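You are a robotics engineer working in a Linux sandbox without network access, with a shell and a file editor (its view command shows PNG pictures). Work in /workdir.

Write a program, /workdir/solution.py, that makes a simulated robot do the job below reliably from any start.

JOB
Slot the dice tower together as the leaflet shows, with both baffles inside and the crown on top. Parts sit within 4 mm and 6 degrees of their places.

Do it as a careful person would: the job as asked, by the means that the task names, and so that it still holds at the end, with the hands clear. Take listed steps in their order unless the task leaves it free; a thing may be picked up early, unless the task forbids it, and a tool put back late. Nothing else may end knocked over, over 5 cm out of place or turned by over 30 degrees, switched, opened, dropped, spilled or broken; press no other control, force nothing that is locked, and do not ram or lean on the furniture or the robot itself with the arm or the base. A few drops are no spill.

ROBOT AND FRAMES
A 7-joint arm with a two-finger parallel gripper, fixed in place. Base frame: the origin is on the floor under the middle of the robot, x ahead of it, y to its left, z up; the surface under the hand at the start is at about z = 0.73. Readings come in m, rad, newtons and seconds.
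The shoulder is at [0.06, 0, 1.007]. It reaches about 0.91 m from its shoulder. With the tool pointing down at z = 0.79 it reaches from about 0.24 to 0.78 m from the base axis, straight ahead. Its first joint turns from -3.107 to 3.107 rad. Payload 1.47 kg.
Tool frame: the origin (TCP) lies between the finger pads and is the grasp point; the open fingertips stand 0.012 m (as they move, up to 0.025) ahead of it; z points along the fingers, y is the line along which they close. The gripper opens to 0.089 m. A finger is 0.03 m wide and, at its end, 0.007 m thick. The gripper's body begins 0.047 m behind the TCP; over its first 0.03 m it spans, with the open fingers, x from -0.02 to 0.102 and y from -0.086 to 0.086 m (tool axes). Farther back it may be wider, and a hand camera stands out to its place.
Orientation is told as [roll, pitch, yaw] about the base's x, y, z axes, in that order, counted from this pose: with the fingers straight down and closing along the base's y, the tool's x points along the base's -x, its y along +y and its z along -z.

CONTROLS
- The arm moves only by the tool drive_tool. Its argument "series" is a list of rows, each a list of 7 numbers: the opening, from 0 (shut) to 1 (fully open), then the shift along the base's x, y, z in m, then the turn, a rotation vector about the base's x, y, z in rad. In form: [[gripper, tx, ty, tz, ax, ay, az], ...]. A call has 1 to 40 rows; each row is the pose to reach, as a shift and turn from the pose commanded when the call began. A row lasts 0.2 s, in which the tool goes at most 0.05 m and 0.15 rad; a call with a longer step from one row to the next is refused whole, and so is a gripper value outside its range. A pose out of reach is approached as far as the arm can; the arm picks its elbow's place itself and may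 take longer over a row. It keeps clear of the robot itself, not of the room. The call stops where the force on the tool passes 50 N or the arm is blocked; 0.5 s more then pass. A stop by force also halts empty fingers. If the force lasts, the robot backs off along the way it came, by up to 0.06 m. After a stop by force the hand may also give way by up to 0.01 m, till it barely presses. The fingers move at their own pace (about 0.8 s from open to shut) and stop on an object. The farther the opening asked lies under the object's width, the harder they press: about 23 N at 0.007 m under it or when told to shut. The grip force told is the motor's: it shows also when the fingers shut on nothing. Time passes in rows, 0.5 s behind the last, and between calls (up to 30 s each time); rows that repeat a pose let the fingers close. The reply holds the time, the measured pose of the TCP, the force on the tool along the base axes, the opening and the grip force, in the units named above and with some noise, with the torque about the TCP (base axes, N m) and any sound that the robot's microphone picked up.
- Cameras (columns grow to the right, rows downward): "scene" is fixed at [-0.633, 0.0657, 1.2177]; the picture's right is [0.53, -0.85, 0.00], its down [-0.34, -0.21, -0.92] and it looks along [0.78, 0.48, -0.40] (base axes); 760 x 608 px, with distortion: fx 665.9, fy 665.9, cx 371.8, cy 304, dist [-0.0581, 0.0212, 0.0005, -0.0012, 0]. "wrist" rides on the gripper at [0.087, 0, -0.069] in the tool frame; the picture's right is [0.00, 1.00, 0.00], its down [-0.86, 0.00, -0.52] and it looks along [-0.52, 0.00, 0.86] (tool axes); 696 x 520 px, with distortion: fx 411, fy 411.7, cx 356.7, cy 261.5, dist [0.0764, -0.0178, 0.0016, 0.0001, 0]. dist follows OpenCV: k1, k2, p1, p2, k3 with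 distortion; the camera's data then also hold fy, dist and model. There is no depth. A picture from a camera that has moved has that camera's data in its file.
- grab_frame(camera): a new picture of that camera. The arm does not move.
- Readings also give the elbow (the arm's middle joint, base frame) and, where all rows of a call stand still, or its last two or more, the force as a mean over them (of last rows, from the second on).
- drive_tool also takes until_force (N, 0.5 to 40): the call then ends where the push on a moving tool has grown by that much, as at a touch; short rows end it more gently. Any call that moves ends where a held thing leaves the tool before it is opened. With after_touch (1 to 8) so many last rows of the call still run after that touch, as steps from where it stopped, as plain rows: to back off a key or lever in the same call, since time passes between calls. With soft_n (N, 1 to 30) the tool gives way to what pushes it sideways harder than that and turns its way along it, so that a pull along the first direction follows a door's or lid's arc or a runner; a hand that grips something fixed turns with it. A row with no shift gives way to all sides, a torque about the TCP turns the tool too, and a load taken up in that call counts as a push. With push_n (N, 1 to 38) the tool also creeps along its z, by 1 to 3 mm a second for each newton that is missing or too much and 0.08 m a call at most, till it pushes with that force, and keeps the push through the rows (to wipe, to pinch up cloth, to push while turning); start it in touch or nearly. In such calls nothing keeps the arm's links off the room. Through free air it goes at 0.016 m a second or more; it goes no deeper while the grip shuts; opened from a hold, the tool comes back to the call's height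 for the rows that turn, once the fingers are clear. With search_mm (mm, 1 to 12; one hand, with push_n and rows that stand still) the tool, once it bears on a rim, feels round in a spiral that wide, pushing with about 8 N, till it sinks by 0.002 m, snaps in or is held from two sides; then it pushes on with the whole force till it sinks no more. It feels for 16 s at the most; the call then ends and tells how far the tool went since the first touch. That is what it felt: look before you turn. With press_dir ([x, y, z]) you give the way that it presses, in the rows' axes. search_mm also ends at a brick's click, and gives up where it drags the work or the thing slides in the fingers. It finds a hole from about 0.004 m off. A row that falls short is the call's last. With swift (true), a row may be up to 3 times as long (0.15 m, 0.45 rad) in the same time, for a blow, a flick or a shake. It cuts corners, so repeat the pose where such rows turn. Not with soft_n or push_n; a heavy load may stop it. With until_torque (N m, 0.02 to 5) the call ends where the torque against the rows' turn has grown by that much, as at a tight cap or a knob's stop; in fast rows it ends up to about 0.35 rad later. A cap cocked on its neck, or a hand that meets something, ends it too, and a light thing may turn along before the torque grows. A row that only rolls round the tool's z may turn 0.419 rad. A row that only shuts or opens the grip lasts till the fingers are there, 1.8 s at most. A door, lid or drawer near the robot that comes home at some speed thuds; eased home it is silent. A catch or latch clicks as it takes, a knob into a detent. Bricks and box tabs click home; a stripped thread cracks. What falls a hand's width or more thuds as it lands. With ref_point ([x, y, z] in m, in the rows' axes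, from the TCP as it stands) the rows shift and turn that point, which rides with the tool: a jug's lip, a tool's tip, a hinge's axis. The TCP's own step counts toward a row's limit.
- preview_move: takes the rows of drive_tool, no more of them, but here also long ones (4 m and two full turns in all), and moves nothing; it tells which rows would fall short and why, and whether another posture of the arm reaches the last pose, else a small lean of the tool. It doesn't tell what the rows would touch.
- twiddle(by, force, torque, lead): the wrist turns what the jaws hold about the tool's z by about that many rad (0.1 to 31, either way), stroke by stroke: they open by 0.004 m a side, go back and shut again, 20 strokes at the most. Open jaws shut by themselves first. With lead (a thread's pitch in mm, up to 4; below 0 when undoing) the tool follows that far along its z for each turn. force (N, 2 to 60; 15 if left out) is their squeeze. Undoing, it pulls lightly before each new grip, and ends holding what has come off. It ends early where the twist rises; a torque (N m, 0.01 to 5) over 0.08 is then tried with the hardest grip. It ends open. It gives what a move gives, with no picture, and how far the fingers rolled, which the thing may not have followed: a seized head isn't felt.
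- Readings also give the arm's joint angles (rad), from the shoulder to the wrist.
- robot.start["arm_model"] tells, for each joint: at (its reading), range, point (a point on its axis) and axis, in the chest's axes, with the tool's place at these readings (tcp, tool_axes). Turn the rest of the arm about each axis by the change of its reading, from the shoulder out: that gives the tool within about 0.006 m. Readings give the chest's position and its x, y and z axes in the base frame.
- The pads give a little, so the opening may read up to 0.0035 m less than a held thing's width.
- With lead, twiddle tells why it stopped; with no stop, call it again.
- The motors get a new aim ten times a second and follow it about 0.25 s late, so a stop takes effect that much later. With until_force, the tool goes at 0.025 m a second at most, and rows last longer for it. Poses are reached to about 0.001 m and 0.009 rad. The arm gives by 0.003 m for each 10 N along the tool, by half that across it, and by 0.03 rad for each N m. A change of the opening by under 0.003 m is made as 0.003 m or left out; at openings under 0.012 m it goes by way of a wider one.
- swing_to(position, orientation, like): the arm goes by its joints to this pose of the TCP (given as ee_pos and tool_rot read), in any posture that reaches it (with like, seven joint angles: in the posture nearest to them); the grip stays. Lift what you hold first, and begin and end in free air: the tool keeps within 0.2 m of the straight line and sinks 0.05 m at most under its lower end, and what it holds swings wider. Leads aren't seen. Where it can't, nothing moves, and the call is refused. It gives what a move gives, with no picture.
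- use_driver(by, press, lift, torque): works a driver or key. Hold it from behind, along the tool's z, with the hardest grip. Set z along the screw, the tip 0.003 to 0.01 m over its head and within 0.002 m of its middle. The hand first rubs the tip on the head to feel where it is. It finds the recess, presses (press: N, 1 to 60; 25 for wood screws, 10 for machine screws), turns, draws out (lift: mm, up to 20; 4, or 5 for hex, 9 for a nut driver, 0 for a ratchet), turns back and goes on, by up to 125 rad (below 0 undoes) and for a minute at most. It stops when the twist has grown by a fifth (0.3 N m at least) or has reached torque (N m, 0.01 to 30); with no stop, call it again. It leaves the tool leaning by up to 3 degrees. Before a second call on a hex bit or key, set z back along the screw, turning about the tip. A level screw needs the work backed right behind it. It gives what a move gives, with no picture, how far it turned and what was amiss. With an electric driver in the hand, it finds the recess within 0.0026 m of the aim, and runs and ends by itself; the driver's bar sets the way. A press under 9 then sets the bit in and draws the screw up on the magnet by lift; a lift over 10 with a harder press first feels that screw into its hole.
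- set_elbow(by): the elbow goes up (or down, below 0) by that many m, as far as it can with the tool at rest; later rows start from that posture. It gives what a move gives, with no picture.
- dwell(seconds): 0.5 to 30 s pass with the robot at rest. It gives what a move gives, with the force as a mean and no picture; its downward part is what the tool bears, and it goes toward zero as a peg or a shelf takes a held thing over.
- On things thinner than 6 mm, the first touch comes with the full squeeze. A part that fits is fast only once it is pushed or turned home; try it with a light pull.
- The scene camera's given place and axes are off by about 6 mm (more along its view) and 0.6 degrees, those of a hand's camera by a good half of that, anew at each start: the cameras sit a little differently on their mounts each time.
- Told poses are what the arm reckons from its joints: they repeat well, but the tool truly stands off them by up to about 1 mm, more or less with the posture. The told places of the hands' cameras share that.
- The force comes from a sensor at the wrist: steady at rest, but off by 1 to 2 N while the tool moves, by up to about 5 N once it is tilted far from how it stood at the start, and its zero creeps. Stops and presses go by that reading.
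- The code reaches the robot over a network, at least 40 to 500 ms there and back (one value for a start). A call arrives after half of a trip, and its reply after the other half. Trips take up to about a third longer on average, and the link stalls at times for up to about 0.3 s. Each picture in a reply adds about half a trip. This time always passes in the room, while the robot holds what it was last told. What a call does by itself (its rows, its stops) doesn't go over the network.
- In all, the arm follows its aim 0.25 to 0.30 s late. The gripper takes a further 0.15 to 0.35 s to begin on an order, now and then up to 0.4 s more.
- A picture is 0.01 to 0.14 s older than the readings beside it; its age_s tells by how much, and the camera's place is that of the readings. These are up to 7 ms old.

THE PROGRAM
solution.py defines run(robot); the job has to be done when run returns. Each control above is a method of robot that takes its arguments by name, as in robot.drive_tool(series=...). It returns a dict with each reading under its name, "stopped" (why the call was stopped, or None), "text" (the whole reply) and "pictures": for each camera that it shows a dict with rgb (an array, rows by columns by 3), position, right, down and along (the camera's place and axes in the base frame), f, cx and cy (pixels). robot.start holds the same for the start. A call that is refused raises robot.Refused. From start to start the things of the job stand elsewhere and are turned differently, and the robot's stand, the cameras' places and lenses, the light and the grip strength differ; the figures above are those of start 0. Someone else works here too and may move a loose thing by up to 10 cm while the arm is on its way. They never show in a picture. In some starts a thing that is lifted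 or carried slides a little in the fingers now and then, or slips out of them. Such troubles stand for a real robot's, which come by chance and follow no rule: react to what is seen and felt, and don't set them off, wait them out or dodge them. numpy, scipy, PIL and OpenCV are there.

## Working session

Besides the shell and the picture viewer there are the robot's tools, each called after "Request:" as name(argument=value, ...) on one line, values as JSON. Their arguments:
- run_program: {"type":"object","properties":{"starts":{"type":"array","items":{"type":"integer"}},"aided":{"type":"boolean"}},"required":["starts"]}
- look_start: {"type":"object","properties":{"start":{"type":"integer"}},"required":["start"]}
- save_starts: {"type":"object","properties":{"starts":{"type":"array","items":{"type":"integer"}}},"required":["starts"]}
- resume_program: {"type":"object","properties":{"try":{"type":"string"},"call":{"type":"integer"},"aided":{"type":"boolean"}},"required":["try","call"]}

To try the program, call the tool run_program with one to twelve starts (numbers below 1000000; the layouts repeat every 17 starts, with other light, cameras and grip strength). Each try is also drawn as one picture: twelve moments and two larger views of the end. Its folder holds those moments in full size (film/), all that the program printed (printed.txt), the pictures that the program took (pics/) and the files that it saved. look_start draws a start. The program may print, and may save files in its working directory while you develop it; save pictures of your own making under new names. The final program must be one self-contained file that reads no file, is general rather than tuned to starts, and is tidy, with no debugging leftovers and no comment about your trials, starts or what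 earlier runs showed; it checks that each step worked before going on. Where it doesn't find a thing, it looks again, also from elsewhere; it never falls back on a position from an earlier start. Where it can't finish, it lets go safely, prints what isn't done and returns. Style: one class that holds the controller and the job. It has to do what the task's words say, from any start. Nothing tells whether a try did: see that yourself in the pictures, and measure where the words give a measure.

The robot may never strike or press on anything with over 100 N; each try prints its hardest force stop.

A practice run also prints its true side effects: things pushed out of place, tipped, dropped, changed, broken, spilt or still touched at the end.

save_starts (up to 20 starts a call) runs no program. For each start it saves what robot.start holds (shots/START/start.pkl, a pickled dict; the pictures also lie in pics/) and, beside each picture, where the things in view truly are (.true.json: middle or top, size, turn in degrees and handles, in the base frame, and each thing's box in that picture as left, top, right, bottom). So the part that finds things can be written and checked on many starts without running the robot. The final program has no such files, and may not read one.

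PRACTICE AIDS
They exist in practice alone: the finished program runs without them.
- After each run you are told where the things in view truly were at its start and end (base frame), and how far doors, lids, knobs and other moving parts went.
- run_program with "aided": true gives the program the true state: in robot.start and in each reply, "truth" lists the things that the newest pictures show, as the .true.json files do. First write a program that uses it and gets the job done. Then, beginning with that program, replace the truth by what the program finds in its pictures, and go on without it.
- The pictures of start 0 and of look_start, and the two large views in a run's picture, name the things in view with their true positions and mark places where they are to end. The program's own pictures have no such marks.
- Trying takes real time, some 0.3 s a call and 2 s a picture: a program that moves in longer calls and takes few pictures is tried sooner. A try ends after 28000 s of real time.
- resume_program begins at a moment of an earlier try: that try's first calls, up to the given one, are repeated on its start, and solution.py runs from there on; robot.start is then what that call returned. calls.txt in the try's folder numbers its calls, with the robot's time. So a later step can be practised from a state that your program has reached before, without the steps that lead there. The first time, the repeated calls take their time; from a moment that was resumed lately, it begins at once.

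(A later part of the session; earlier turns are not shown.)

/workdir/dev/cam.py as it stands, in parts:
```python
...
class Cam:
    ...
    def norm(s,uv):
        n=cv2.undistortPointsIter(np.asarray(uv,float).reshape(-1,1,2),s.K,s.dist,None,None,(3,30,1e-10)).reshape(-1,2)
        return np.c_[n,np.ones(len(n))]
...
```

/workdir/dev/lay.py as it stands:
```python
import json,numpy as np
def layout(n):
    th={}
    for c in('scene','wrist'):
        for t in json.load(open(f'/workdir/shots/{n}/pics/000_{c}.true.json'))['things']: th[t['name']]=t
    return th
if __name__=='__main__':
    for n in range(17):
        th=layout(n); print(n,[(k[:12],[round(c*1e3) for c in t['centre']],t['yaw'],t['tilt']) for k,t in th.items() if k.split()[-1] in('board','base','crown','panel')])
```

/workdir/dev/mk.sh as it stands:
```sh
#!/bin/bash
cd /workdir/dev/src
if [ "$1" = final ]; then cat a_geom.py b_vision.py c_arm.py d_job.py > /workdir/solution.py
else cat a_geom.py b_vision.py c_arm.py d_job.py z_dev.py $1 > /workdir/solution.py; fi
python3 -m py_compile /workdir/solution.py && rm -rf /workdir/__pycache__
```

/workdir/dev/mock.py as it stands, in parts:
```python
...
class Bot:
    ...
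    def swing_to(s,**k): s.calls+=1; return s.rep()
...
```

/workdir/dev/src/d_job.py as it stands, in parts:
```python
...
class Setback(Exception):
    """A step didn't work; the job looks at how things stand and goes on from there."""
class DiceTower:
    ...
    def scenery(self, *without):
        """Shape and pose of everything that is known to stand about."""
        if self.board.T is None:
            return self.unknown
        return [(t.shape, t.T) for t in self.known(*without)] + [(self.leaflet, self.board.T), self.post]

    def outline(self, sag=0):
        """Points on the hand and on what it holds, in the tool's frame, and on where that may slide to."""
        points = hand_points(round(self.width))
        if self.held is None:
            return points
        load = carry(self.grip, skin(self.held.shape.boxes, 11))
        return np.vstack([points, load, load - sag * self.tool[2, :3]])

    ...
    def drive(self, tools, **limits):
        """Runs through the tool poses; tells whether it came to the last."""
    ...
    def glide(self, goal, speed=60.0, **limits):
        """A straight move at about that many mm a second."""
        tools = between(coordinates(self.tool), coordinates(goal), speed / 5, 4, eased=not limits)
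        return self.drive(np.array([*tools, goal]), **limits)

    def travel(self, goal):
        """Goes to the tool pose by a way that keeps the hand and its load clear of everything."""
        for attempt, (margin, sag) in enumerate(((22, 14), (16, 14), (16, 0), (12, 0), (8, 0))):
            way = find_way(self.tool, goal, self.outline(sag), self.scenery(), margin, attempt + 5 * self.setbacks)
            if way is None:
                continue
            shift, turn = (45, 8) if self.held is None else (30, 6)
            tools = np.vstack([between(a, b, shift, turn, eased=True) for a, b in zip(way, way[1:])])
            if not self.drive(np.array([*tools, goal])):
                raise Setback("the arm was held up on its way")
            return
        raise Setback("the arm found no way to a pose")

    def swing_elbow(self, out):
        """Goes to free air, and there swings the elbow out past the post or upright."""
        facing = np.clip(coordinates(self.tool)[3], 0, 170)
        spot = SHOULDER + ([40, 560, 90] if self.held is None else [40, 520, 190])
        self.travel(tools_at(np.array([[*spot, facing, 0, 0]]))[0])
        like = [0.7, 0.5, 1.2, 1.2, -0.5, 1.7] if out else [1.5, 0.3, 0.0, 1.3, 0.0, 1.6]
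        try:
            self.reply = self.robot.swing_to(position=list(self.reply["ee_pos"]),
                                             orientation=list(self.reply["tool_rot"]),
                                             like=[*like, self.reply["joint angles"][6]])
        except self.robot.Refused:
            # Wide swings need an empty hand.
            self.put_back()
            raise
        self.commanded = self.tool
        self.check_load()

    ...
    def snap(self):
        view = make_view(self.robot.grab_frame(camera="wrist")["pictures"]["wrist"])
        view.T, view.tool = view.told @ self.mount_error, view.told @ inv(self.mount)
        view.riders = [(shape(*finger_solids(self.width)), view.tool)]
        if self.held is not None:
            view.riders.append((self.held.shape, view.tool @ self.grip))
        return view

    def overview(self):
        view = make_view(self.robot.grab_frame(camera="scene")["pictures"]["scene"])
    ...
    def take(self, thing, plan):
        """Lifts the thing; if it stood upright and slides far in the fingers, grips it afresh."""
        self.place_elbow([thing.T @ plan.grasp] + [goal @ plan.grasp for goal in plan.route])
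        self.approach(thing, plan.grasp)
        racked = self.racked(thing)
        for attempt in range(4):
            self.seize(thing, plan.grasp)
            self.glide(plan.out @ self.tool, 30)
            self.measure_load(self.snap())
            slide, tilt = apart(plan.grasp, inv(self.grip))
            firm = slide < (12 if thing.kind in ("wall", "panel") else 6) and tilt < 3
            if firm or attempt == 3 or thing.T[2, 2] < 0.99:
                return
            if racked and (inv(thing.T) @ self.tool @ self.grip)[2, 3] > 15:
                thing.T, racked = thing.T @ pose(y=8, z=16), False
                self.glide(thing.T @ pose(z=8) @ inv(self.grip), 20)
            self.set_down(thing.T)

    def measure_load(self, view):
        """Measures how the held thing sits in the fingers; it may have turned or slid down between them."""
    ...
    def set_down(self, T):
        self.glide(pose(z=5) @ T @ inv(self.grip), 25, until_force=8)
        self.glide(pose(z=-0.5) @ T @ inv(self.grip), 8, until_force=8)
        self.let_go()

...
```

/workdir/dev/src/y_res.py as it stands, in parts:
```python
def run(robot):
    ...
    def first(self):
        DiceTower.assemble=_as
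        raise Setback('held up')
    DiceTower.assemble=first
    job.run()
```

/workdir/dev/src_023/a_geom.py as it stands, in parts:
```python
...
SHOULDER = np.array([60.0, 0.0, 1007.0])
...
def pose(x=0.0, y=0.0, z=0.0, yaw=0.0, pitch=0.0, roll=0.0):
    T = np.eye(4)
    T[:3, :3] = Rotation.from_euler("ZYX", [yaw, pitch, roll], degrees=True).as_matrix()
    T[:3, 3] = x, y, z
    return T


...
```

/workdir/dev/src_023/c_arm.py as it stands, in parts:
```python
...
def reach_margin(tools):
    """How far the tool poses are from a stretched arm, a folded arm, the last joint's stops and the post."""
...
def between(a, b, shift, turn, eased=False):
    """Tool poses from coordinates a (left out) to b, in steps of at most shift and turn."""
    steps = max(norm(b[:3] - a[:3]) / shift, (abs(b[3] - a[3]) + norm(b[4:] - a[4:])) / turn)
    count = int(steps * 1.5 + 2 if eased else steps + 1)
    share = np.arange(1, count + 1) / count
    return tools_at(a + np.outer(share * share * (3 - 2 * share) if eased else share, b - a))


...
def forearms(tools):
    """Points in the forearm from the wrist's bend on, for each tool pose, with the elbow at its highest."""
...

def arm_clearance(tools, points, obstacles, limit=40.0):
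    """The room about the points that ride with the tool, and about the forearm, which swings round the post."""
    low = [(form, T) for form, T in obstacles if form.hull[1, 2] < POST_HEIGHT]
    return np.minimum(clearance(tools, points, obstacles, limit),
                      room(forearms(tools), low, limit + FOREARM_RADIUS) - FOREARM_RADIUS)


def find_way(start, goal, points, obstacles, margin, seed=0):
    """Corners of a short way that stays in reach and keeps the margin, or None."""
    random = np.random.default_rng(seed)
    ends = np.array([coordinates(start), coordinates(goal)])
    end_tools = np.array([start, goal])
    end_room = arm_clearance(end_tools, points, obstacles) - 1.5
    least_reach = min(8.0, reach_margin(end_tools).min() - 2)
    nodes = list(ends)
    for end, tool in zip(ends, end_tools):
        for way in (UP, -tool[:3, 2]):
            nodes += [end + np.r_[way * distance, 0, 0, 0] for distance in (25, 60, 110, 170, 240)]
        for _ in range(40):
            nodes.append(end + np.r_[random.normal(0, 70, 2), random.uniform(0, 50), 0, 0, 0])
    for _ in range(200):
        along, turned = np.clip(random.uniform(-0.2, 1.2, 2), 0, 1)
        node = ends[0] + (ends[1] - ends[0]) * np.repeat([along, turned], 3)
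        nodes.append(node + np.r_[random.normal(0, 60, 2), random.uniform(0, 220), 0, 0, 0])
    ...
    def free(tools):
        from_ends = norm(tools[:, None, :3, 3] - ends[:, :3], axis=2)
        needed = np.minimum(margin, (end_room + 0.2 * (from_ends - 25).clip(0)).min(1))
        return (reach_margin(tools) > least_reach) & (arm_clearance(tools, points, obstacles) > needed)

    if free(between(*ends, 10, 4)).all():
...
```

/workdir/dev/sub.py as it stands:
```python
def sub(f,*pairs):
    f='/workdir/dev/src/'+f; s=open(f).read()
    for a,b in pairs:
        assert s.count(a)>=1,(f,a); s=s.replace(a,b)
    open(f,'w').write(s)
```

```bash
cd /workdir/dev; ./mk.sh; python3 br.py 033; head -32 ../runs/033_start66/log.txt | cut -c1-200; grep -A14 "^> set_part lower" ../runs/033_start66/log.txt | cut -c1-170
```

```text
033_start66 !!held up!!   REFUSED swing_to it found no way there; nothing moved PUT_BACK stop[-64] !!the arm was held up on its way!! SET_DOWN stop[-13] stop[-17] PUT_BACK SURVEY |lowbaf |bluend !!the blue end panel slipped out of the fingers!! PUT_BACK SURVEY SEARCHbluend |bluend RETRIEVEbluend DRAGbluend stop[-9] stop[6] slide(0,-1,-4°) SET_DOWN stop[21] weak:fit262 align second=0.38 off:second[0.8,3.0,-0.2] STRAIGHTENsecsid |redend off:first[1.0,-2.6,0.7] |cro off:second[0.8,2.6,1.5] END 7 max 2.6 t1258
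!! SETBACK held up
> regroup cpu 0
  #1 t419 22  [99.7 520.1 1196.8] F[-0.1 -0.1 -0.9] w5.9 J[-1.2 -0.4 2.5 0.9 0.2 1.9 -0.7] sw-31  
  REFUSED swing_to it found no way there; nothing moved
> put_back cpu 1
  #3 t424 27  [-118.4 384.2 871.5] F[-0.1 -0.3 -1.0] w5.9 J[-0.6 0.0 2.6 2.4 -0.0 0.8 0.4] sw2  out of reach, approached as far as the arm can: row 20 (row 20: the arm would meet the robot's body; sho
     NOT ARRIVED [27.37, 42.21, -63.69, 0.01, -0.28, -4.53]
!! SETBACK the arm was held up on its way
> set_down cpu 1
  #4 t429 21 8 [-152.0 362.7 800.9] F[3.2 -0.9 -0.5] w5.9 J[1.0 0.3 1.1 2.4 -0.5 0.6 0.9] sw78 stopped in row 19: the force on the tool changed by as much as was asked; the commanded pose now lies on 
  #5 t431 dwell  [-152.0 362.6 801.2] F[3.6 -0.5 -0.6] w5.9 J[1.0 0.3 1.1 2.4 -0.5 0.6 0.9] sw80  
     NOT ARRIVED [5.15, 8.89, -13.47, 0.54, 0.11, 0.22]
  #6 t433 15 8 [-153.1 363.0 799.0] F[1.1 -0.2 -1.2] w5.9 J[1.0 0.3 1.1 2.4 -0.5 0.6 0.9] sw80 stopped in row 6: the force on the tool changed by as much as was asked; the commanded pose now lies on t
  #7 t434 dwell  [-153.0 363.2 799.0] F[0.9 -0.8 -0.8] w5.9 J[1.0 0.3 1.1 2.4 -0.5 0.6 0.9] sw80  
     NOT ARRIVED [5.73, 7.88, -16.77, 1.05, 0.69, 0.74]
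> let_go cpu 1
  #8 t436 3  [-153.0 363.2 799.0] F[0.3 -0.3 -0.6] w15.8 J[1.0 0.3 1.1 2.4 -0.5 0.6 0.9] sw80  
  #9 t440 15  [-152.4 362.7 863.7] F[-0.2 -0.2 -0.8] w15.8 J[0.4 0.2 1.7 2.4 -0.2 0.8 0.7] sw46  
> regroup cpu 1
> put_back cpu 1
  #10 t441 3  [-152.4 362.7 863.7] F[-0.2 -0.2 -0.7] w26.1 J[0.4 0.2 1.7 2.4 -0.2 0.8 0.7] sw46  
  #11 t444 12  [-152.0 362.1 913.9] F[-0.2 0.0 -0.6] w26.1 J[0.2 0.3 2.0 2.3 -0.4 1.0 0.8] sw84  
  #12 t448 16  [100.5 559.6 1096.7] F[-0.4 0.1 -0.8] w26.1 J[0.7 0.6 1.2 1.2 -0.5 1.7 0.3] sw89  
  #13 t451 swing_to  [100.0 559.7 1097.0] F[-0.2 0.0 -0.7] w26.1 J[1.4 0.3 0.1 1.3 -0.0 1.6 -0.0] sw4  
> survey cpu 1
  #15 t453 3  [100.1 559.7 1096.5] F[-0.3 0.0 -0.6] w88.8 J[1.4 0.3 0.1 1.3 -0.0 1.6 -0.0] sw5  
  #16 t457 19  [189.2 471.6 1032.2] F[-0.3 0.0 -0.6] w88.8 J[1.4 -0.1 -0.0 1.9 -0.2 1.2 1.2] sw1  
  #18 t460 7  [100.1 559.0 1096.6] F[-0.2 0.1 -0.6] w88.8 J[1.4 0.3 0.1 1.3 -0.0 1.6 1.2] sw4  
  #19 t462 swing_to  [100.2 558.8 1096.9] F[-0.5 0.0 -0.8] w88.8 J[0.8 0.5 1.0 1.3 -0.4 1.6 1.4] sw65  
  #20 t466 16  [35.1 439.3 1165.4] F[-0.2 -0.1 -0.7] w88.8 J[1.1 0.2 0.9 1.3 -0.5 2.0 2.4] sw31  
  #22 t468 9  [146.4 370.5 1027.2] F[-0.4 0.0 -0.8] w88.8 J[0.8 -0.4 0.4 2.2 0.2 1.3 1.6] sw-48  
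  #24 t475 26  [76.2 367.0 1035.8] F[-0.2 0.0 -0.7] w88.8 J[1.3 -0.4 0.2 2.2 0.1 1.3 -0.5] sw-26  
> set_part lower baffle cpu 36
> take lower baffle cpu 36
     plan cost 91 grasp [-6.0, 0.0, 3.0, 180.0, 0.0, 180.0] tool [-153.0, 358.0, 799.0, 268.0, 0.0, 2.0] -> [99.0, 511.0, 853.0, 75.0, -14.0, -53.0] out [1.0, -0.0, 30.0]
  #40 t542 7  [100.0 560.1 1097.4] F[-0.2 0.2 -0.6] w88.8 J[1.3 0.3 0.3 1.2 -0.1 1.6 1.2] sw18  
  #41 t544 swing_to  [100.0 559.9 1097.6] F[-0.3 0.2 -0.7] w88.8 J[0.8 0.5 1.0 1.2 -0.4 1.6 1.3] sw67  
  #42 t546 3  [99.9 559.9 1097.4] F[-0.3 0.3 -0.7] w15.5 J[0.8 0.5 1.0 1.2 -0.4 1.6 1.3] sw67  
  #43 t552 26  [-41.0 445.7 979.8] F[-0.2 0.3 -0.6] w15.5 J[0.3 0.6 1.8 2.0 -0.6 1.3 -0.6] sw149  
  #44 t558 25  [-151.3 358.4 863.7] F[-0.5 0.4 -0.4] w15.5 J[0.6 1.0 1.7 2.3 -1.0 1.2 -1.8] sw234  
    fit57 approach lower ba v[13] share 0.80 n 94 step [0.45 0.26 0.04 -0.07 -0.0 -0.03]
  #46 t559 3  [-152.5 358.1 857.0] F[-0.5 0.3 -0.5] w15.5 J[0.6 1.0 1.7 2.3 -1.0 1.2 -1.8] sw235  
  #47 t562 12 5 [-153.1 358.5 805.6] F[-0.3 0.4 -0.8] w15.5 J[0.7 1.0 1.5 2.4 -1.2 1.1 -1.8] sw236  
     arrived [0.07, -0.22, 0.39, -0.01, 0.06, 0.02]
  #48 t564 6 5 [-153.5 358.6 799.5] F[-0.1 0.2 -0.4] w15.5 J[0.7 1.0 1.5 2.4 -1.2 1.1 -1.8] sw237  
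     arrived [0.02, 0.02, -0.5, -0.01, 0.06, 0.02]
  #49 t566 3  [-153.5 358.6 799.5] F[-0.2 0.3 -0.6] w5.9 J[0.7 1.0 1.5 2.4 -1.2 1.1 -1.8] sw237  
```

```bash
cd /workdir/dev; python3 - <<'E'
from sub import sub
s=open('src/d_job.py').read()
i=s.index('    def travel(self, goal):'); j=s.index('    def swing_elbow')
s=s[:i]+'''    def way_to(self, goal):
        """Tool poses up to the goal that keep the hand and its load clear of everything."""
        for attempt, (margin, sag) in enumerate(((22, 14), (16, 14), (16, 0), (12, 0), (8, 0))):
            way = find_way(self.tool, goal, self.outline(sag), self.scenery(), margin, attempt + 5 * self.setbacks)
            if way is not None:
                shift, turn = (45, 8) if self.held is None else (30, 6)
                return np.vstack([*(between(a, b, shift, turn, eased=True) for a, b in zip(way, way[1:])), [goal]])
        raise Setback("the arm found no way to a pose")

    def travel(self, goal):
        """Goes to the tool pose; where the arm falls short without touching anything, it starts afresh."""
        for _ in range(3):
            if self.drive(self.way_to(goal)):
                return
            if self.reply["stopped"]:
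                break
        raise Setback("the arm was held up on its way")

'''+s[j:]
open('src/d_job.py','w').write(s)
s=open('src/y_res.py').read()
s=s.replace('''        raise Setback('held up')
''','''        part=self.held; self.travel(self.tower @ part.seat @ pose(z=part.stages[0] + 8) @ inv(self.grip))
        print('arrived',self.reply['joint angles']); raise Setback('test')
''')
open('src/y_res.py','w').write(s)
E
./mk.sh y_res.py
```

```text
(no output)
```

Request:
resume_program(try="025_start66", call=159)

```text
start 66: the program ran to its end; ended at 1277 s after 301 calls; force stops 0; side effects: none; picture: runs/034_start66/film.png
truly, at the start (base frame, m): dice tower base middle [0.05, 0.501, 0.772], turned -168.0 degrees; slotted side wall middle [-0.158, 0.539, 0.844], turned -1.0 degrees; slotted side wall middle [0.272, 0.531, 0.844], turned -1.0 degrees; yellow baffle middle [-0.161, 0.357, 0.76], turned -1.0 degrees; yellow baffle middle [0.269, 0.35, 0.76], turned -1.0 degrees; blue end panel middle [-0.159, 0.469, 0.832], turned -1.0 degrees; red end panel middle [0.27, 0.462, 0.806], turned -1.0 degrees; tower crown middle [0.114, 0.326, 0.755], turned 49.0 degrees; red mailer left front ear middle [0.562, 0.311, 0.731], turned to -0.0 degrees (shut 90.0, open 0.0); red mailer left inner wall middle [0.476, 0.402, 0.731], turned to 0.0 degrees (shut 90.0, open 0.0); red mailer left wall top middle [0.513, 0.402, 0.731], turned to 0.0 degrees (shut 90.0, open 0.0); red mailer left outer wall middle [0.551, 0.402, 0.731], turned to -0.0 degrees (shut 90.0, open 0.0); red mailer front wall middle [0.683, 0.31, 0.731], turned to 0.0 degrees (shut 90.0, open 0.0); red mailer left back ear middle [0.562, 0.494, 0.731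], turned to 0.0 degrees (shut 90.0, open 0.0); red mailer middle [0.683, 0.403, 0.731], turned 0.0 degrees; blue card deck middle [0.458, 0.58, 0.739], turned 4.0 degrees
truly, at the end (base frame, m): dice tower base middle [0.072, 0.511, 0.772], turned 165.0 degrees; slotted side wall middle [0.115, 0.459, 0.856], turned 165.0 degrees; slotted side wall middle [0.136, 0.535, 0.856], turned 165.0 degrees; yellow baffle middle [0.114, 0.499, 0.839], turned -15.0 degrees; yellow baffle middle [0.137, 0.493, 0.887], turned 165.0 degrees; blue end panel middle [0.159, 0.487, 0.867], turned -15.0 degrees; red end panel middle [0.091, 0.505, 0.893], turned 165.0 degrees; tower crown middle [0.126, 0.497, 0.964], turned 165.0 degrees; dice tower leaflet middle [0.118, 0.794, 0.863], turned -1.0 degrees; green felt board middle [0.052, 0.455, 0.742], turned -1.0 degrees; blue card deck middle [0.458, 0.58, 0.739], turned 4.0 degrees; red mailer left inner wall middle [0.476, 0.402, 0.731], turned to 0.0 degrees (shut 90.0, open 0.0)
truly, parts that move: red mailer left front ear turns from 90 (shut) to 0 (open) degrees: -0 at the start, -0 to -0 on the way, -0 at the end; red mailer left inner wall turns from 90 (shut) to 0 (open) degrees: 0 at the start, 0 to 0 on the way, 0 at the end; red mailer left wall top turns from 90 (shut) to 0 (open) degrees: 0 at the start, 0 to 0 on the way, 0 at the end; red mailer left outer wall turns from 90 (shut) to 0 (open) degrees: -0 at the start, -0 to -0 on the way, -0 at the end; red mailer front wall turns from 90 (shut) to 0 (open) degrees: 0 at the start, 0 to 0 on the way, 0 at the end; red mailer left back ear turns from 90 (shut) to 0 (open) degrees: 0 at the start, 0 to 0 on the way, 0 at the end; red mailer left lid wing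 turns from 90 (shut) to 0 (open) degrees: 0 at the start, 0 to 0 on the way, 0 at the end
Setback: the arm was held up on its way
Setback: it found no way there; nothing moved
[182.  175.  166.5]
Setback: the blue end panel slipped out of the fingers
The dice tower is complete.
```

```bash
cd /workdir/dev; ./mk.sh; python3 br.py 034; head -32 ../runs/034_start66/log.txt | cut -c1-260; grep -A14 "^> set_part lower" ../runs/034_start66/log.txt | cut -c1-170
```

```text
034_start66 stop[47] stop[46] stop[44] !!the arm was held up on its way!!   REFUSED swing_to it found no way there; nothing moved PUT_BACK stop[-64] SET_DOWN stop[-10] stop[-16] PUT_BACK SURVEY |lowbaf |bluend !!the blue end panel slipped out of the fingers!! PUT_BACK SURVEY SEARCHbluend |bluend RETRIEVEbluend SET_DOWN off:second[0.7,5.3,-0.5] STRAIGHTENsecsid |redend weak:fit316 align second=0.41 stop[-12] weak:fit326 align second=0.41 off:first[-0.2,-5.0,0.1] STRAIGHTENfirsid |cro END 7 max 1.8 t1277
  #1 t417 23  [2.6 480.5 925.3] F[-0.3 -0.5 -1.1] w5.9 J[-1.1 -0.4 3.1 1.7 -0.6 1.5 0.1] sw-7  out of reach, approached as far as the arm can: row 3 (row 3: the arm would meet the robot's body; short by 0.006 m and 0.0 rad)
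     NOT ARRIVED [47.27, -11.08, -26.24, -5.78, 14.07, 139.05]
  #2 t418 22  [2.4 481.6 926.7] F[-0.4 -0.6 -0.9] w5.9 J[-1.1 -0.4 3.1 1.7 -0.6 1.5 0.1] sw-7  out of reach, approached as far as the arm can: row 1 (row 1: the arm would meet the robot's body; short by 0.004 m and 0.0 rad)
     NOT ARRIVED [46.25, -11.95, -27.43, -5.78, 14.07, 139.05]
  #3 t420 22  [1.1 484.1 927.8] F[0.0 -0.5 -1.0] w5.9 J[-1.1 -0.4 3.1 1.7 -0.6 1.5 0.1] sw-7  out of reach, approached as far as the arm can: row 1 (row 1: the arm would meet the robot's body; short by 0.004 m and 0.0 rad)
     NOT ARRIVED [44.17, -11.76, -29.62, -5.78, 14.07, 139.05]
!! SETBACK the arm was held up on its way
> regroup cpu 4
  #4 t425 19  [99.9 519.9 1196.9] F[-0.6 -0.1 -0.9] w5.9 J[-1.2 -0.4 2.5 0.9 0.2 1.9 -0.7] sw-30  
  REFUSED swing_to it found no way there; nothing moved
> put_back cpu 4
  #6 t430 27  [-118.2 384.3 872.1] F[-0.2 -0.2 -0.8] w5.9 J[-0.6 0.0 2.6 2.4 -0.0 0.8 0.4] sw3  out of reach, approached as far as the arm can: row 20 (row 20: the arm would meet the robot's body; short by 0.015 m and 0.017 rad)
     NOT ARRIVED [27.47, 42.41, -64.29, -0.15, -0.11, -4.47]
  #7 t433 7  [-157.5 359.1 807.9] F[5.7 1.4 1.8] w5.9 J[1.0 0.3 1.1 2.4 -0.4 0.6 0.9] sw70  
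     arrived [1.55, 3.42, -0.18, 0.82, 0.4, 1.48]
     load fit0.. 83 83 52 38 32 42 36 28 71 change [-0.1, 0.3, -0.9, -0.3, -0.5, -0.1] centre [-157.0, 360.0, 783.0]
> set_down cpu 5
  #10 t435 5 8 [-157.5 358.5 798.9] F[0.5 -0.4 0.0] w5.9 J[1.0 0.3 1.1 2.4 -0.4 0.6 0.9] sw75 stopped in row 4: the force on the tool changed by as much as was asked; the commanded pose now lies on the row's line, as far along as the tool got stopped in row 4:
  #11 t436 dwell  [-157.4 359.0 799.1] F[0.1 -0.2 -1.0] w5.9 J[1.0 0.3 1.1 2.4 -0.4 0.6 0.9] sw75  
     NOT ARRIVED [1.26, 3.15, -10.47, 0.79, 1.04, 1.81]
  #12 t438 12 8 [-157.2 359.6 798.9] F[0.8 0.1 -0.4] w5.9 J[1.0 0.3 1.1 2.4 -0.4 0.6 0.9] sw75 stopped in row 4: the force on the tool changed by as much as was asked; the commanded pose now lies on the row's line, as far along as the tool got stopped in row 4
  #13 t439 dwell  [-157.0 359.7 799.0] F[2.5 -0.9 0.0] w5.9 J[1.0 0.3 1.1 2.4 -0.4 0.6 0.9] sw76  
     NOT ARRIVED [1.93, 3.53, -15.88, 0.57, 0.98, 1.42]
> let_go cpu 5
  #14 t441 3  [-157.3 359.3 799.0] F[1.1 -0.8 -0.9] w15.8 J[1.0 0.3 1.1 2.4 -0.4 0.6 0.9] sw76  
  #15 t445 15  [-156.7 357.9 863.8] F[-0.1 0.0 -0.8] w15.8 J[0.4 0.2 1.7 2.4 -0.3 0.8 0.8] sw68  
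> regroup cpu 5
> put_back cpu 5
  #16 t447 3  [-156.7 357.9 863.8] F[-0.3 0.1 -0.7] w26.1 J[0.4 0.2 1.7 2.4 -0.3 0.8 0.8] sw68  
  #17 t450 12  [-156.0 357.6 914.0] F[-0.4 0.0 -0.7] w26.1 J[0.3 0.4 1.9 2.3 -0.4 1.0 0.9] sw95  
  #18 t453 15  [100.0 559.5 1096.5] F[-0.1 0.0 -0.8] w26.1 J[0.7 0.6 1.3 1.2 -0.6 1.7 0.3] sw93  
  #19 t456 swing_to  [99.8 559.6 1096.1] F[-0.3 0.1 -0.7] w26.1 J[1.4 0.3 0.1 1.2 -0.0 1.6 -0.0] sw5  
> set_part lower baffle cpu 40
> take lower baffle cpu 40
     plan cost 69 grasp [-6.0, 0.0, 3.0, 180.0, 0.0, 180.0] tool [-157.0, 354.0, 798.0, 267.0, 1.0, 2.0] -> [96.0, 510.0, 852.0, 75.0, -14.0, -53.0] out [1.0, -0.0, 30.0]
  #46 t548 7  [100.0 560.0 1097.4] F[-0.3 0.2 -0.7] w88.8 J[1.3 0.3 0.3 1.2 -0.1 1.6 1.2] sw17  
  #47 t549 swing_to  [100.9 559.6 1097.9] F[-0.2 0.5 -1.1] w88.8 J[0.8 0.5 1.0 1.2 -0.4 1.6 1.3] sw68  
  #48 t551 3  [99.7 560.0 1097.3] F[-0.3 0.1 -0.6] w15.5 J[0.8 0.5 1.0 1.2 -0.4 1.6 1.3] sw68  
     arrived [-0.96, -0.83, 0.6, 0.11, -0.0, -0.11]
  #49 t557 25  [-56.2 413.4 985.3] F[-0.3 0.3 -0.6] w15.5 J[0.1 0.6 1.9 2.1 -0.5 1.3 -0.5] sw149  
  #50 t563 25  [-155.0 353.9 863.6] F[-0.2 0.4 -0.5] w15.5 J[0.5 0.9 1.7 2.4 -1.0 1.1 -1.8] sw223  
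    fit66 approach lower ba v[15] share 0.76 n 94 step [0.41 0.28 0.06 -0.07 -0.0 0.2]
  #52 t564 3  [-156.0 353.7 856.6] F[-0.3 0.2 -0.5] w15.5 J[0.6 0.9 1.7 2.4 -1.0 1.1 -1.8] sw225  
  #53 t568 12 5 [-157.2 354.5 805.0] F[0.0 0.2 -0.6] w15.5 J[0.6 0.9 1.5 2.4 -1.1 1.0 -1.8] sw227  
     arrived [-0.03, -0.14, 0.24, -0.25, 0.12, -0.01]
  #54 t569 6 5 [-157.1 354.4 798.0] F[-0.1 0.4 -0.8] w15.5 J[0.7 0.9 1.5 2.4 -1.1 1.0 -1.8] sw226  
     arrived [0.14, -0.52, 0.23, 0.03, -0.33, -0.02]
```

```bash
cd /workdir/dev; cat mock.py | head -80; cat mk2.sh
```

```text
import sys,pickle,time; sys.path.insert(0,'/workdir/dev')
for f in ('a_geom','b_vision','c_arm','d_job'): exec(compile(open(f'/workdir/dev/src/{f}.py').read(),f,'exec'),globals())
from lay import layout
class Bot:
    def __init__(s,n):
        s.start=pickle.load(open(f'/workdir/shots/{n}/start.pkl','rb')); s.T=told_tool(s.start); s.w=.089; s.rows=0; s.calls=0; s.minreach=99; s.pics=0; s.job=None
        s.M=inv(s.T)@make_view(s.start['pictures']['wrist']).told
    def rep(s): return {'ee_pos':s.T[:3,3]/1e3,'tool_rot':Rotation.from_matrix(s.T[:3,:3]@DOWN).as_euler('xyz'),'width':s.w,'stopped':None,'joint angles':[0]*7,'ft_force':[0,0,0],'wrist_torque':[0,0,0],'text':''}
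    def drive_tool(s,series,**k):
        S=np.array(series); assert len(S)<=40; s.rows+=len(S); s.calls+=1
        P=np.vstack([np.zeros(7),S]); assert norm(np.diff(P[:,1:4],axis=0),axis=1).max()<=.05
        R=Rotation.from_rotvec(P[:,4:]); assert (R[1:]*R[:-1].inv()).magnitude().max()<=.15,(R[1:]*R[:-1].inv()).magnitude().max()
        T=s.T.copy(); T[:3,3]+=S[-1,1:4]*1e3; T[:3,:3]=R[-1].as_matrix()@T[:3,:3]; s.T=T; s.minreach=min(s.minreach,reach_margin(T))
        s.w=S[-1,0]*.089 if S[-1,0]>0 else (.065 if s.w>.06 else .006)
        return s.rep()
    def swing_to(s,**k): s.calls+=1; return s.rep()
    def grab_frame(s,camera):
        if camera=='scene': return {'pictures':s.start['pictures']}
        s.pics+=1; C=s.T@s.M; p=dict(s.start['pictures']['wrist']); p.update(position=C[:3,3]/1e3,right=C[:3,0],down=C[:3,1],along=C[:3,2]); return {'pictures':{'wrist':p}}
def fit(parts,*a,**k): return SimpleNamespace(motion=np.eye(4),share=1,count=500)
def hand_eye(v): return np.eye(4)
def truth(n):
    th=layout(n); P=lambda t,z=739:pose(t['centre'][0]*1e3,t['centre'][1]*1e3,z,t['yaw'])
    B=P(th['green felt board']) if 'green felt board' in th else (P(th['red end panel'])@pose(-215,-10) if 'red end panel' in th else P(th['blue end panel'])@pose(215,-10))
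    return B,(P(th['dice tower base']) if 'dice tower base' in th else B@pose(0,55)),(P(th['tower crown']) if 'tower crown' in th else B@pose(0,-110,0,20))
def go(n,verbose=False,B=None):
    B,Tb,Tc=B or truth(n); bot=Bot(n); job=DiceTower(bot); global best_places
    job.rough_board=lambda:B[:3,3]; best_places=lambda *a:[(1,B)]
    def find(t,v):
        if t.kind in('base','crown'): t.T=Tb if t is job.base else Tc
        return True
    job.locate=job.locate_plate=find; cg=job.take; G=[]
    def choose(t,p):
        G.append(f'{np.degrees(np.arccos(-p.grasp[2,2])):.0f}/{p.grasp[2,3]:.0f}/{norm(p.out[:3,3]):.0f}'); cg(t,p)
    job.take=choose; t=time.time()
    try: job.assemble(); res='ok'
    except Setback as e:
        res=str(e)+' '+str([p.name for p in job.parts if p.placed][-1:])
        if verbose: raise
    f=lambda T:np.round([*(inv(B)@T)[:2,3],heading((inv(B)@T)[:3,0])]).astype(int).tolist()
    print(n,res,'base',f(Tb),'->',f(job.base.T),'crown',f(Tc),'ease %.0f'%job.building_ease(job.base.T) if res!='ok' else '','leans',*G,'rows',bot.rows,'calls',bot.calls,'pics',bot.pics,'reach %.0f cpu %.0f'%(bot.minreach,time.time()-t),flush=True)
if __name__=='__main__':
    for n in (map(int,sys.argv[1:]) if sys.argv[1:] else range(17)): go(n,len(sys.argv)==2)
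#!/bin/bash
cd /workdir/dev; export OMP_NUM_THREADS=1 OPENBLAS_NUM_THREADS=1
(python3 mock.py 0 1 2 3 4 5 6 7 8 > /tmp/m1 2>&1 & python3 mock.py 9 10 11 12 13 14 15 16 > /tmp/m2 2>&1; wait); cat /tmp/m1 /tmp/m2
```

```bash
cd /workdir/dev; python3 - <<'E'
from sub import sub
s=open('src/d_job.py').read()
i=s.index('    def way_to(self, goal):'); j=s.index('    def swing_elbow')
s=s[:i]+'''    def travel(self, goal):
        """Goes to the tool pose by a way that keeps the hand and its load clear of everything."""
        demands = [(22, 14, False), (16, 14, False), (16, 0, False), (12, 0, False), (8, 0, False)]
        if self.held is not None and self.reply["joint angles"][2] > 0.7:
            # With the elbow swung out, drawing the arm in may turn the shoulder over.
            demands[:0] = [(22, 14, True), (18, 14, True)]
        for attempt, (margin, sag, outward) in enumerate(demands):
            way = find_way(self.tool, goal, self.outline(sag), self.scenery(), margin, outward,
                           attempt + 5 * self.setbacks)
            if way is None:
                continue
            shift, turn = (45, 8) if self.held is None else (30, 6)
            tools = np.vstack([between(a, b, shift, turn, eased=True) for a, b in zip(way, way[1:])])
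            if not self.drive(np.array([*tools, goal])):
                raise Setback("the arm was held up on its way")
            return
        raise Setback("the arm found no way to a pose")

'''+s[j:]
open('src/d_job.py','w').write(s)
sub('d_job.py',('''                self.measure_load(self.snap())
        if self.held is not None:
            self.set_down(self.held.T)
''','''        if self.held is not None:
            self.glide(pose(z=25) @ self.held.T @ inv(self.grip), 15, until_force=5)
            self.measure_load(self.snap())
            self.set_down(self.held.T)
'''))
sub('c_arm.py',('''def arm_clearance(''','''def shoulder_margin(tools):
    """How far the tool poses lie beyond those at which the upper arm can stand upright."""
    bend = forearms(tools)[:, 0] - SHOULDER
    return np.hypot(norm(bend[:, :2], axis=1) - 52.5, bend[:, 2] - 293) - 351


def arm_clearance('''),('''def find_way(start, goal, points, obstacles, margin, seed=0):
    """Corners of a short way that stays in reach and keeps the margin, or None."""
''','''def find_way(start, goal, points, obstacles, margin, outward, seed):
    """Corners of a short way that stays in reach and keeps the margin, or None. An outward way doesn't draw
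    the arm in."""
'''),('''    nodes = list(ends)
''','''    least_shoulder = min(15.0, shoulder_margin(end_tools).min() - 15) if outward else -np.inf
    nodes = list(ends)
'''),('''        return (reach_margin(tools) > least_reach) & (arm_clearance(tools, points, obstacles) > needed)
''','''        return ((reach_margin(tools) > least_reach) & (shoulder_margin(tools) > least_shoulder)
                & (arm_clearance(tools, points, obstacles) > needed))
'''))
s=open('mock.py').read()
s=s.replace("'joint angles':[0]*7","'joint angles':getattr(s,'J',[0]*7)").replace("def swing_to(s,**k): s.calls+=1;","def swing_to(s,**k): s.calls+=1; s.J=k['like'];")
s=s.replace("def truth(n):","""_fw=find_way; WL=[]
def find_way(a,b,p,o,m,outward,seed):
    t=time.time(); w=_fw(a,b,p,o,m,outward,seed)
    if outward:
        f=lambda w:None if w is None else (int(shoulder_margin(np.vstack([between(x,y,10,4) for x,y in zip(w,w[1:])])).min()),int(norm(np.diff(w,axis=0)*[1,1,1,1.5,3,3],axis=1).sum()))
        WL.append(f"[{m} {shoulder_margin(np.array([a,b])).astype(int).tolist()} {f(_fw(a,b,p,o,m,False,seed))}->{f(w)}]".replace(', ',','))
    return w
def truth(n):""").replace("time.time()-t),flush=True)","time.time()-t),'\\n    ',*WL,flush=True); WL.clear()")
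open('mock.py','w').write(s)
E
./mk.sh; timeout 570 ./mk2.sh | cut -c1-330
```

```text
(no output)
```

```bash
sleep 120; cat /tmp/m1 /tmp/m2 | cut -c1-330; pgrep -fa mock.py
```

```text
0 ok base [-42, 54, 89] -> [15, 40, 166] crown [81, -183, -122]  leans 0/52/50 0/-24/30 0/-13/30 0/3/30 0/3/30 0/-24/30 0/-24/30 0/35/45 rows 2511 calls 192 pics 58 reach 11 cpu 40 
     [22 [194,51] (51,432)->(51,432)] [22 [92,263] (45,485)->(45,485)] [22 [138,92] (51,542)->(51,542)]
1 ok base [0, 55, 0] -> [0, -5, 166] crown [-63, -170, -117]  leans 0/52/50 24/-19/30 24/-13/30 0/3/30 0/3/30 0/-24/30 0/-24/30 0/35/45 rows 2463 calls 188 pics 58 reach 14 cpu 57 
     [22 [117,260] (68,485)->(68,485)] [22 [170,100] (81,533)->(81,533)]
2 ok base [0, 55, 0] -> [15, 25, 180] crown [65, -175, 24]  leans 0/52/50 24/-19/30 32/-7/30 0/3/30 0/3/30 8/-22/30 0/-24/30 0/35/45 rows 2405 calls 186 pics 58 reach 11 cpu 45 
     [22 [142,254] (78,462)->(78,462)] [22 [168,116] (76,457)->(76,457)]
3 ok base [0, 55, 0] -> [0, 55, 166] crown [-15, -140, 9]  leans 0/52/50 0/-24/30 0/-13/30 0/3/30 0/3/30 0/-24/30 0/-24/30 0/35/45 rows 2439 calls 192 pics 58 reach 43 cpu 120 
     [22 [127,8] (7,419)->(7,419)] [22 [36,217] (-13,521)->None] [18 [36,217] (-12,516)->None] [22 [72,51] (46,526)->(46,526)]
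4 ok base [-34, 112, -180] -> [0, 70, 166] crown [84, -113, 102]  leans 0/52/50 0/-24/30 0/-13/30 0/3/30 0/3/30 0/-24/30 0/-24/30 0/35/45 rows 2294 calls 183 pics 58 reach 15 cpu 68 
     [22 [122,59] (48,414)->(48,414)] [22 [23,222] (-24,524)->(9,581)] [22 [63,107] (26,445)->(26,445)]
5 ok base [0, 53, 0] -> [-15, 25, 180] crown [-38, -102, 86]  leans 0/52/50 16/-21/30 16/-15/30 0/3/30 0/3/30 8/-22/30 0/-24/30 0/35/45 rows 2435 calls 188 pics 58 reach 8 cpu 58 
     [22 [115,237] (91,533)->(91,533)] [22 [139,107] (63,437)->(63,437)]
6 ok base [-19, 84, 166] -> [0, 55, 166] crown [74, -182, 134]  leans 0/52/50 0/-24/30 0/-13/30 0/3/30 0/3/30 0/-24/30 0/-24/30 0/35/45 rows 2311 calls 189 pics 58 reach 17 cpu 58 
     [22 [177,65] (64,419)->(64,419)] [22 [74,264] (35,521)->(35,521)] [22 [119,108] (55,533)->(55,533)]
7 ok base [0, 55, 0] -> [0, 40, 166] crown [45, -87, -42]  leans 0/35/45 0/52/50 8/-22/30 0/-13/30 0/3/30 0/3/30 0/-24/30 0/-24/30 0/35/45 rows 2543 calls 203 pics 61 reach 8 cpu 46 
     [22 [197,74] (73,424)->(73,424)] [22 [90,270] (51,329)->(51,329)] [22 [139,116] (68,533)->(68,533)]
8 ok base [25, 30, 107] -> [15, 25, 166] crown [5, -172, 19]  leans 0/52/50 0/-24/30 0/-13/30 0/3/30 0/3/30 0/-24/30 0/-24/30 0/35/45 rows 2387 calls 191 pics 58 reach 27 cpu 49 
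     [22 [142,-5] (-6,437)->(-6,437)] [22 [48,201] (-8,480)->(19,521)] [22 [87,39] (39,534)->(39,534)]
9 ok base [0, 55, 0] -> [0, 55, 166] crown [77, -120, 165]  leans 0/52/50 0/-24/30 0/-13/30 0/3/30 0/3/30 0/-24/30 0/-24/30 0/35/45 rows 2393 calls 187 pics 58 reach 15 cpu 92 
     [22 [124,31] (24,419)->(24,419)] [22 [28,212] (-27,495)->None] [18 [28,212] (-14,516)->(20,552)] [22 [67,78] (50,526)->(50,526)]
10 ok base [0, 55, 0] -> [15, -35, 14] crown [40, -186, -100]  leans 0/52/50 16/-15/30 0/-24/30 0/3/30 0/3/30 0/-24/30 0/-24/30 0/35/45 rows 2208 calls 176 pics 58 reach 18 cpu 57 
    
11 ok base [0, 55, 0] -> [0, 55, 166] crown [-8, -160, 102]  leans 0/52/50 0/-24/30 0/-13/30 0/3/30 0/3/30 0/-24/30 0/-24/30 0/35/45 rows 2401 calls 188 pics 58 reach 17 cpu 107 
     [22 [115,14] (7,420)->(7,420)] [22 [23,205] (-20,519)->None] [18 [23,205] None->(15,552)] [22 [59,60] (39,526)->(39,526)]
12 ok base [0, 55, 0] -> [15, 55, 180] crown [-22, -135, 141]  leans 0/52/50 0/-24/30 16/-15/30 0/3/30 0/3/30 8/-22/30 8/-22/30 0/35/45 rows 2448 calls 189 pics 58 reach 9 cpu 85 
     [22 [212,110] (110,430)->(110,430)] [22 [127,261] (84,476)->(84,476)] [22 [149,118] (71,459)->(71,459)]
13 ok base [0, 55, 0] -> [15, 25, 180] crown [3, -139, 26]  leans 0/52/50 24/-19/30 32/-7/30 0/3/30 0/3/30 8/-22/30 0/-24/30 0/35/45 rows 2456 calls 187 pics 58 reach 11 cpu 48 
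     [22 [142,254] (78,462)->(78,462)] [22 [168,116] (76,457)->(76,457)]
14 ok base [-10, 81, 13] -> [0, 70, 180] crown [51, -83, -175]  leans 0/52/50 0/-24/30 0/-13/30 0/3/30 0/3/30 0/-24/30 0/-24/30 0/35/45 rows 2406 calls 191 pics 58 reach 32 cpu 98 
     [22 [125,23] (19,407)->(19,407)] [22 [38,180] (-5,474)->None] [18 [38,180] (-25,479)->None] [22 [71,73] (52,517)->(52,517)]
```

```bash
cd /workdir/dev; pkill -f mock.py; cp src_023/c_arm.py src/c_arm.py; python3 - <<'E'
s=open('src/d_job.py').read(); o=open('src_023/d_job.py').read()
i=s.index('    def travel(self, goal):'); j=s.index('    def swing_elbow')
s=s[:i]+o[o.index('    def travel(self, goal):'):o.index('    def swing_elbow')]+s[j:]
open('src/d_job.py','w').write(s)
s=open('mock.py').read()
i=s.index('_fw=find_way'); j=s.index('def truth(n):')
s=s[:i]+s[j:]
s=s.replace("time.time()-t),'\\n    ',*WL,flush=True); WL.clear()","time.time()-t),flush=True)")
open('mock.py','w').write(s)
E
diff src_023/d_job.py src/d_job.py; ./mk.sh; python3 mock.py 10; cat src/a_geom.py
```

```text
127c127,128
<         self.travel(tools_at(np.array([[*(SHOULDER + [40, 560, 90]), facing, 0, 0]]))[0])
---
>         spot = SHOULDER + ([40, 560, 90] if self.held is None else [40, 520, 190])
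>         self.travel(tools_at(np.array([[*spot, facing, 0, 0]]))[0])
129,130c130,137
<         self.reply = self.robot.swing_to(position=list(self.reply["ee_pos"]), orientation=list(self.reply["tool_rot"]),
<                                          like=[*like, self.reply["joint angles"][6]])
---
>         try:
>             self.reply = self.robot.swing_to(position=list(self.reply["ee_pos"]),
>                                              orientation=list(self.reply["tool_rot"]),
>                                              like=[*like, self.reply["joint angles"][6]])
>         except self.robot.Refused:
>             # Wide swings need an empty hand.
>             self.put_back()
>             raise
139c146
<         if not ((joints[1] > 0 and swung > 0.35) if behind else abs(swung) < 0.25):
---
>         if abs(joints[2]) > 1.7 or not ((joints[1] > 0 and swung > 0.35) if behind else abs(swung) < 0.25):
810a818,819
>             self.glide(pose(z=25) @ self.held.T @ inv(self.grip), 15, until_force=5)
>             self.measure_load(self.snap())
10 ok base [0, 55, 0] -> [15, -35, 14] crown [40, -186, -100]  leans 0/52/50 16/-15/30 0/-24/30 0/3/30 0/3/30 0/-24/30 0/-24/30 0/35/45 rows 2208 calls 176 pics 58 reach 18 cpu 47
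"""Slots the dice tower together: walls, baffles, end panels and crown, in the leaflet's order.

Lengths are in mm and angles in degrees; poses are 4 x 4 matrices in the robot's base frame.
Things are found by fitting their known shapes to the hand camera's pictures.
"""
import contextlib
import functools
import itertools
from types import SimpleNamespace

import cv2
import numpy as np
from numpy.linalg import inv, norm
from scipy.optimize import least_squares
from scipy.sparse.csgraph import dijkstra
from scipy.spatial.transform import Rotation

TABLE, FELT = 730.0, 739.0
SHOULDER = np.array([60.0, 0.0, 1007.0])
POST, POST_HEIGHT = (-105.0, 175.0), 900.0
FOREARM_RADIUS = 68.0
DOWN = np.diag([-1.0, 1.0, -1.0])
UP = np.array([0.0, 0.0, 1.0])
MOST_SETBACKS = 14
SLOPE = 35.0
DRAG_LEANS = ((0, 0), (20, 0), (-20, 0), (40, 0), (-40, 0), (0, 20), (0, -20), (0, 40), (0, -40))
TOWER_X, WALL_Y, GROOVE_Z, WALL_HEIGHT = -55.0, 39.0, 12.0, 210.0
SLOT_ENDS = {-1: (-9.3, 134.1), 1: (9.3, 85.6)}
# Chroma as it differs from that of the racks, and the range of brightness as a share of theirs.
BIRCH, WALNUT, YELLOW = (0.07, 0.125, 0.36, 1.25), (0.10, 0.07, 0.03, 0.6), (0.09, 0.38, 0.15, 1.3)
BLUE, RED = (-0.19, -0.28, 0.1, 1.2), (0.39, 0.03, 0.1, 1.1)


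# ---------------------------------------------------------------- geometry

def pose(x=0.0, y=0.0, z=0.0, yaw=0.0, pitch=0.0, roll=0.0):
    T = np.eye(4)
    T[:3, :3] = Rotation.from_euler("ZYX", [yaw, pitch, roll], degrees=True).as_matrix()
    T[:3, 3] = x, y, z
    return T


def nudge(step):
    """The pose of a shift and a rotation vector."""
    T = pose(*step[:3])
    T[:3, :3] = Rotation.from_rotvec(step[3:], degrees=True).as_matrix()
    return T


def step_of(T):
    return np.r_[T[:3, 3], Rotation.from_matrix(T[:3, :3]).as_rotvec(degrees=True)]


def apart(A, B):
    """Distance and angle between two poses."""
    step = step_of(inv(A) @ B)
    return norm(step[:3]), norm(step[3:])


def carry(T, points):
    return points @ T[:3, :3].T + T[:3, 3]


def unit(vectors):
    return vectors / norm(vectors, axis=-1, keepdims=True)


def heading(vector):
    return np.degrees(np.arctan2(vector[1], vector[0]))


def wrap(angle):
    return (angle + 180.0) % 360.0 - 180.0


def cross2(a, b):
    return a[..., 0] * b[..., 1] - a[..., 1] * b[..., 0]


def prism(plane, outline, low, high):
    """An outline in the plane 'xy', 'xz' or 'yz', drawn out along the third axis."""
    axes = {"xy": [0, 1, 2], "xz": [0, 2, 1], "yz": [1, 2, 0]}[plane]
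    return SimpleNamespace(axes=axes, outline=np.array(outline, float), low=low, high=high)


def block(x0, x1, y0, y1, z0, z1):
    return prism("xy", [(x0, y0), (x1, y0), (x1, y1), (x0, y1)], z0, z1)


def mirrored(half):
    return list(half) + [(-u, v) for u, v in reversed(half)]


def corners(solid):
    """The corners of a prism's two faces."""
    faces = [np.c_[solid.outline, np.full(len(solid.outline), w)] for w in (solid.low, solid.high)]
    return np.array(faces)[..., np.argsort(solid.axes)]


def pierced(solid, starts, ends):
    """Which of the segments pass through the prism."""
    a, d = starts[:, solid.axes], (ends - starts)[:, solid.axes] + [1e-7, 2e-7, 3e-7]
    faces = (np.array([[solid.low], [solid.high]]) - a[:, 2]) / d[:, 2]
    enter, leave = faces.min(0).clip(0, None), faces.max(0).clip(None, 1)
    hits = enter < leave
    sides = np.roll(solid.outline, -1, 0) - solid.outline
    gap, d = solid.outline - a[hits, None, :2], d[hits, None, :2]
    skew = cross2(d, sides)
    along, on_side = cross2(gap, sides) / skew, cross2(gap, d) / skew
    ahead = (on_side >= 0) & (on_side < 1) & (along > enter[hits, None])
    hits[hits] = (ahead.sum(1) % 2 == 1) | (ahead & (along < leave[hits, None])).any(1)
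    return hits


def inside(solids, points):
    return np.any([pierced(solid, points, points) for solid in solids], axis=0)


def bounds(solid):
    points = corners(solid).reshape(-1, 3)
    return np.array([points.min(0), points.max(0)])


def skin(boxes, spacing=10.0):
    """Points all over the faces of the boxes."""
    points = []
    for low, high in boxes:
        axes = [np.linspace(a, b, int((b - a) / spacing) + 2) for a, b in zip(low, high)]
        grid = np.stack(np.meshgrid(*axes), -1).reshape(-1, 3)
        points.append(grid[((grid == low) | (grid == high)).any(1)])
    return np.vstack(points)


def filling(form, count):
    """Points strewn through the shape."""
    points = np.random.default_rng(0).uniform(*form.hull, (12 * count, 3))
    return points[inside(form.solids, points)][:count]


def shape(*solids):
    """A union of prisms, with points and directions along its real edges."""
    points, tangents = [], []
    for solid in solids:
        faces = corners(solid)
        starts = np.vstack([faces[0], faces[1], faces[0]])
        ends = np.vstack([*np.roll(faces, -1, 1), faces[1]])
        for a, b in zip(starts, ends):
            length = norm(b - a)
            if length > 4.5:
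                count = int(np.clip(length / 3, 6, 30))
                points.append(a + np.outer((np.arange(count) + 1) / (count + 1), b - a))
                tangents.append(np.tile((b - a) / length, (count, 1)))
    points, tangents = np.vstack(points), np.vstack(tangents)
    across = np.cross(tangents, [0.31, 0.57, 0.76])
    across *= 0.3 / norm(across, axis=1, keepdims=True)
    filled = sum(inside(solids, points + np.cos(a) * across + np.sin(a) * np.cross(tangents, across))
                 for a in np.arange(16) * np.pi / 8)
    real = (filled != 8) & (filled != 16)
    boxes = np.array([bounds(solid) for solid in solids])
    return SimpleNamespace(solids=solids, points=points[real], tangents=tangents[real], boxes=boxes,
                           hull=np.array([boxes[:, 0].min(0), boxes[:, 1].max(0)]))


# ---------------------------------------------------------------- the things of the job
# A plate's frame lies in the middle of its top edge, with y across its thickness and z up.

def wall_shape():
    def flank(side):
        x, z = abs(SLOT_ENDS[side][0]), SLOT_ENDS[side][1]
        slot = [(35.7, 19.3), (32.0, 18.2), (2.0, -2.9), (-2.0, 2.9), (29.0, 24.6), (35.7, 32.0)]
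        top = [(45, 208.5), (43.5, 210), (40.5, 210), (38.5, 207), (38.5, 174), (31.5, 174),
               (31.5, 207), (29.5, 210)]
        outline = [(45, 0)] + [(x + u, z + v) for u, v in slot] + top
        return [(side * u, v - WALL_HEIGHT) for u, v in outline]
    return shape(prism("xz", flank(1) + flank(-1)[::-1], -3, 3))


def panel_shape(height):
    return shape(block(-35.6, 35.6, -3, 3, -12, 0), block(-49, 49, -3, 3, -36, -12),
                 block(-35.6, 35.6, -3, 3, -height, -36))


def baffle_shape():
    half = [(49, 0), (49, -24), (35.6, -24), (35.6, -39), (32.6, -42)]
    return shape(prism("xz", mirrored(half), -3, 3))


def base_shape():
    grooved = [(56, 0), (56, 31), (44, 31), (42.3, 29), (42.3, 12), (35.7, 12), (35.7, 29), (34, 31)]
    return shape(block(-112, -101, -56, 56, 0, 31), prism("yz", mirrored(grooved), -101, -9),
                 block(-9, 2, -56, 56, 0, 31), prism("xz", [(-84, 31), (-84, 67), (-15, 31)], -32.5, 32.5),
                 block(2, 104, -48, 48, 0, 13), block(2, 104, -56, -48, 0, 35), block(2, 104, 48, 56, 0, 35),
                 block(104, 112, -56, 56, 0, 35))


def crown_shape():
    def side(end, corner):
        return mirrored([(end, 0), (end, 32), (corner, 32), (corner, 22), (9.7, 22), (9.7, 32)])
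    return shape(prism("xz", side(52, 26.4), 43, 49), prism("xz", side(52, 26.4), -49, -43),
                 prism("yz", side(43, 29.3), 46, 52), prism("yz", side(43, 29.3), -52, -46))


def board_shape():
    return shape(block(-300, 300, -180, 180, -9, 0), block(-275, -155, -155, 95, 0, 16),
                 block(155, 275, -155, 95, 0, 16))


def fingertip(opening):
    """How far the fingertips stand ahead of the tool's origin."""
    return 26 - 13 * (opening / 89) ** 2


def finger_solids(opening):
    pad, tip = opening / 2, fingertip(opening)
    links = ((16, pad, pad + 7, tip - 39, tip), (16, pad + 7, pad + 15, tip - 39, tip - 11),
             (16, pad + 2, pad + 21, -50, tip - 39), (8, pad + 21, pad + 31, -50, tip - 48),
             (8, pad + 31, 55 + pad * 0.7, -62, tip - 58))
    return [block(-x, x, *sorted((side * y0, side * y1)), z0, z1)
            for side in (-1, 1) for x, y0, y1, z0, z1 in links]


def hand_solids(opening):
    """The gripper with its camera, and the wrist behind it, in the tool's frame."""
    return finger_solids(opening) + [
        block(-29, 29, -54, 54, -85, -45), block(-35, 35, -53, 53, -150, -85),
        block(-58, -36, -18, 18, -122, -78), block(76, 112, -14, 14, -102, -63),
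        block(36, 90, -6, 6, -135, -98), block(-42, 42, -42, 42, -290, -150)]


@functools.cache
def hand_points(opening):
    """Points all over the hand; those on the fingers' ends lie closer than a plate is thick."""
    return np.vstack([skin([bounds(solid)], 5 if solid.high > 0 else 11) for solid in hand_solids(opening)])
```

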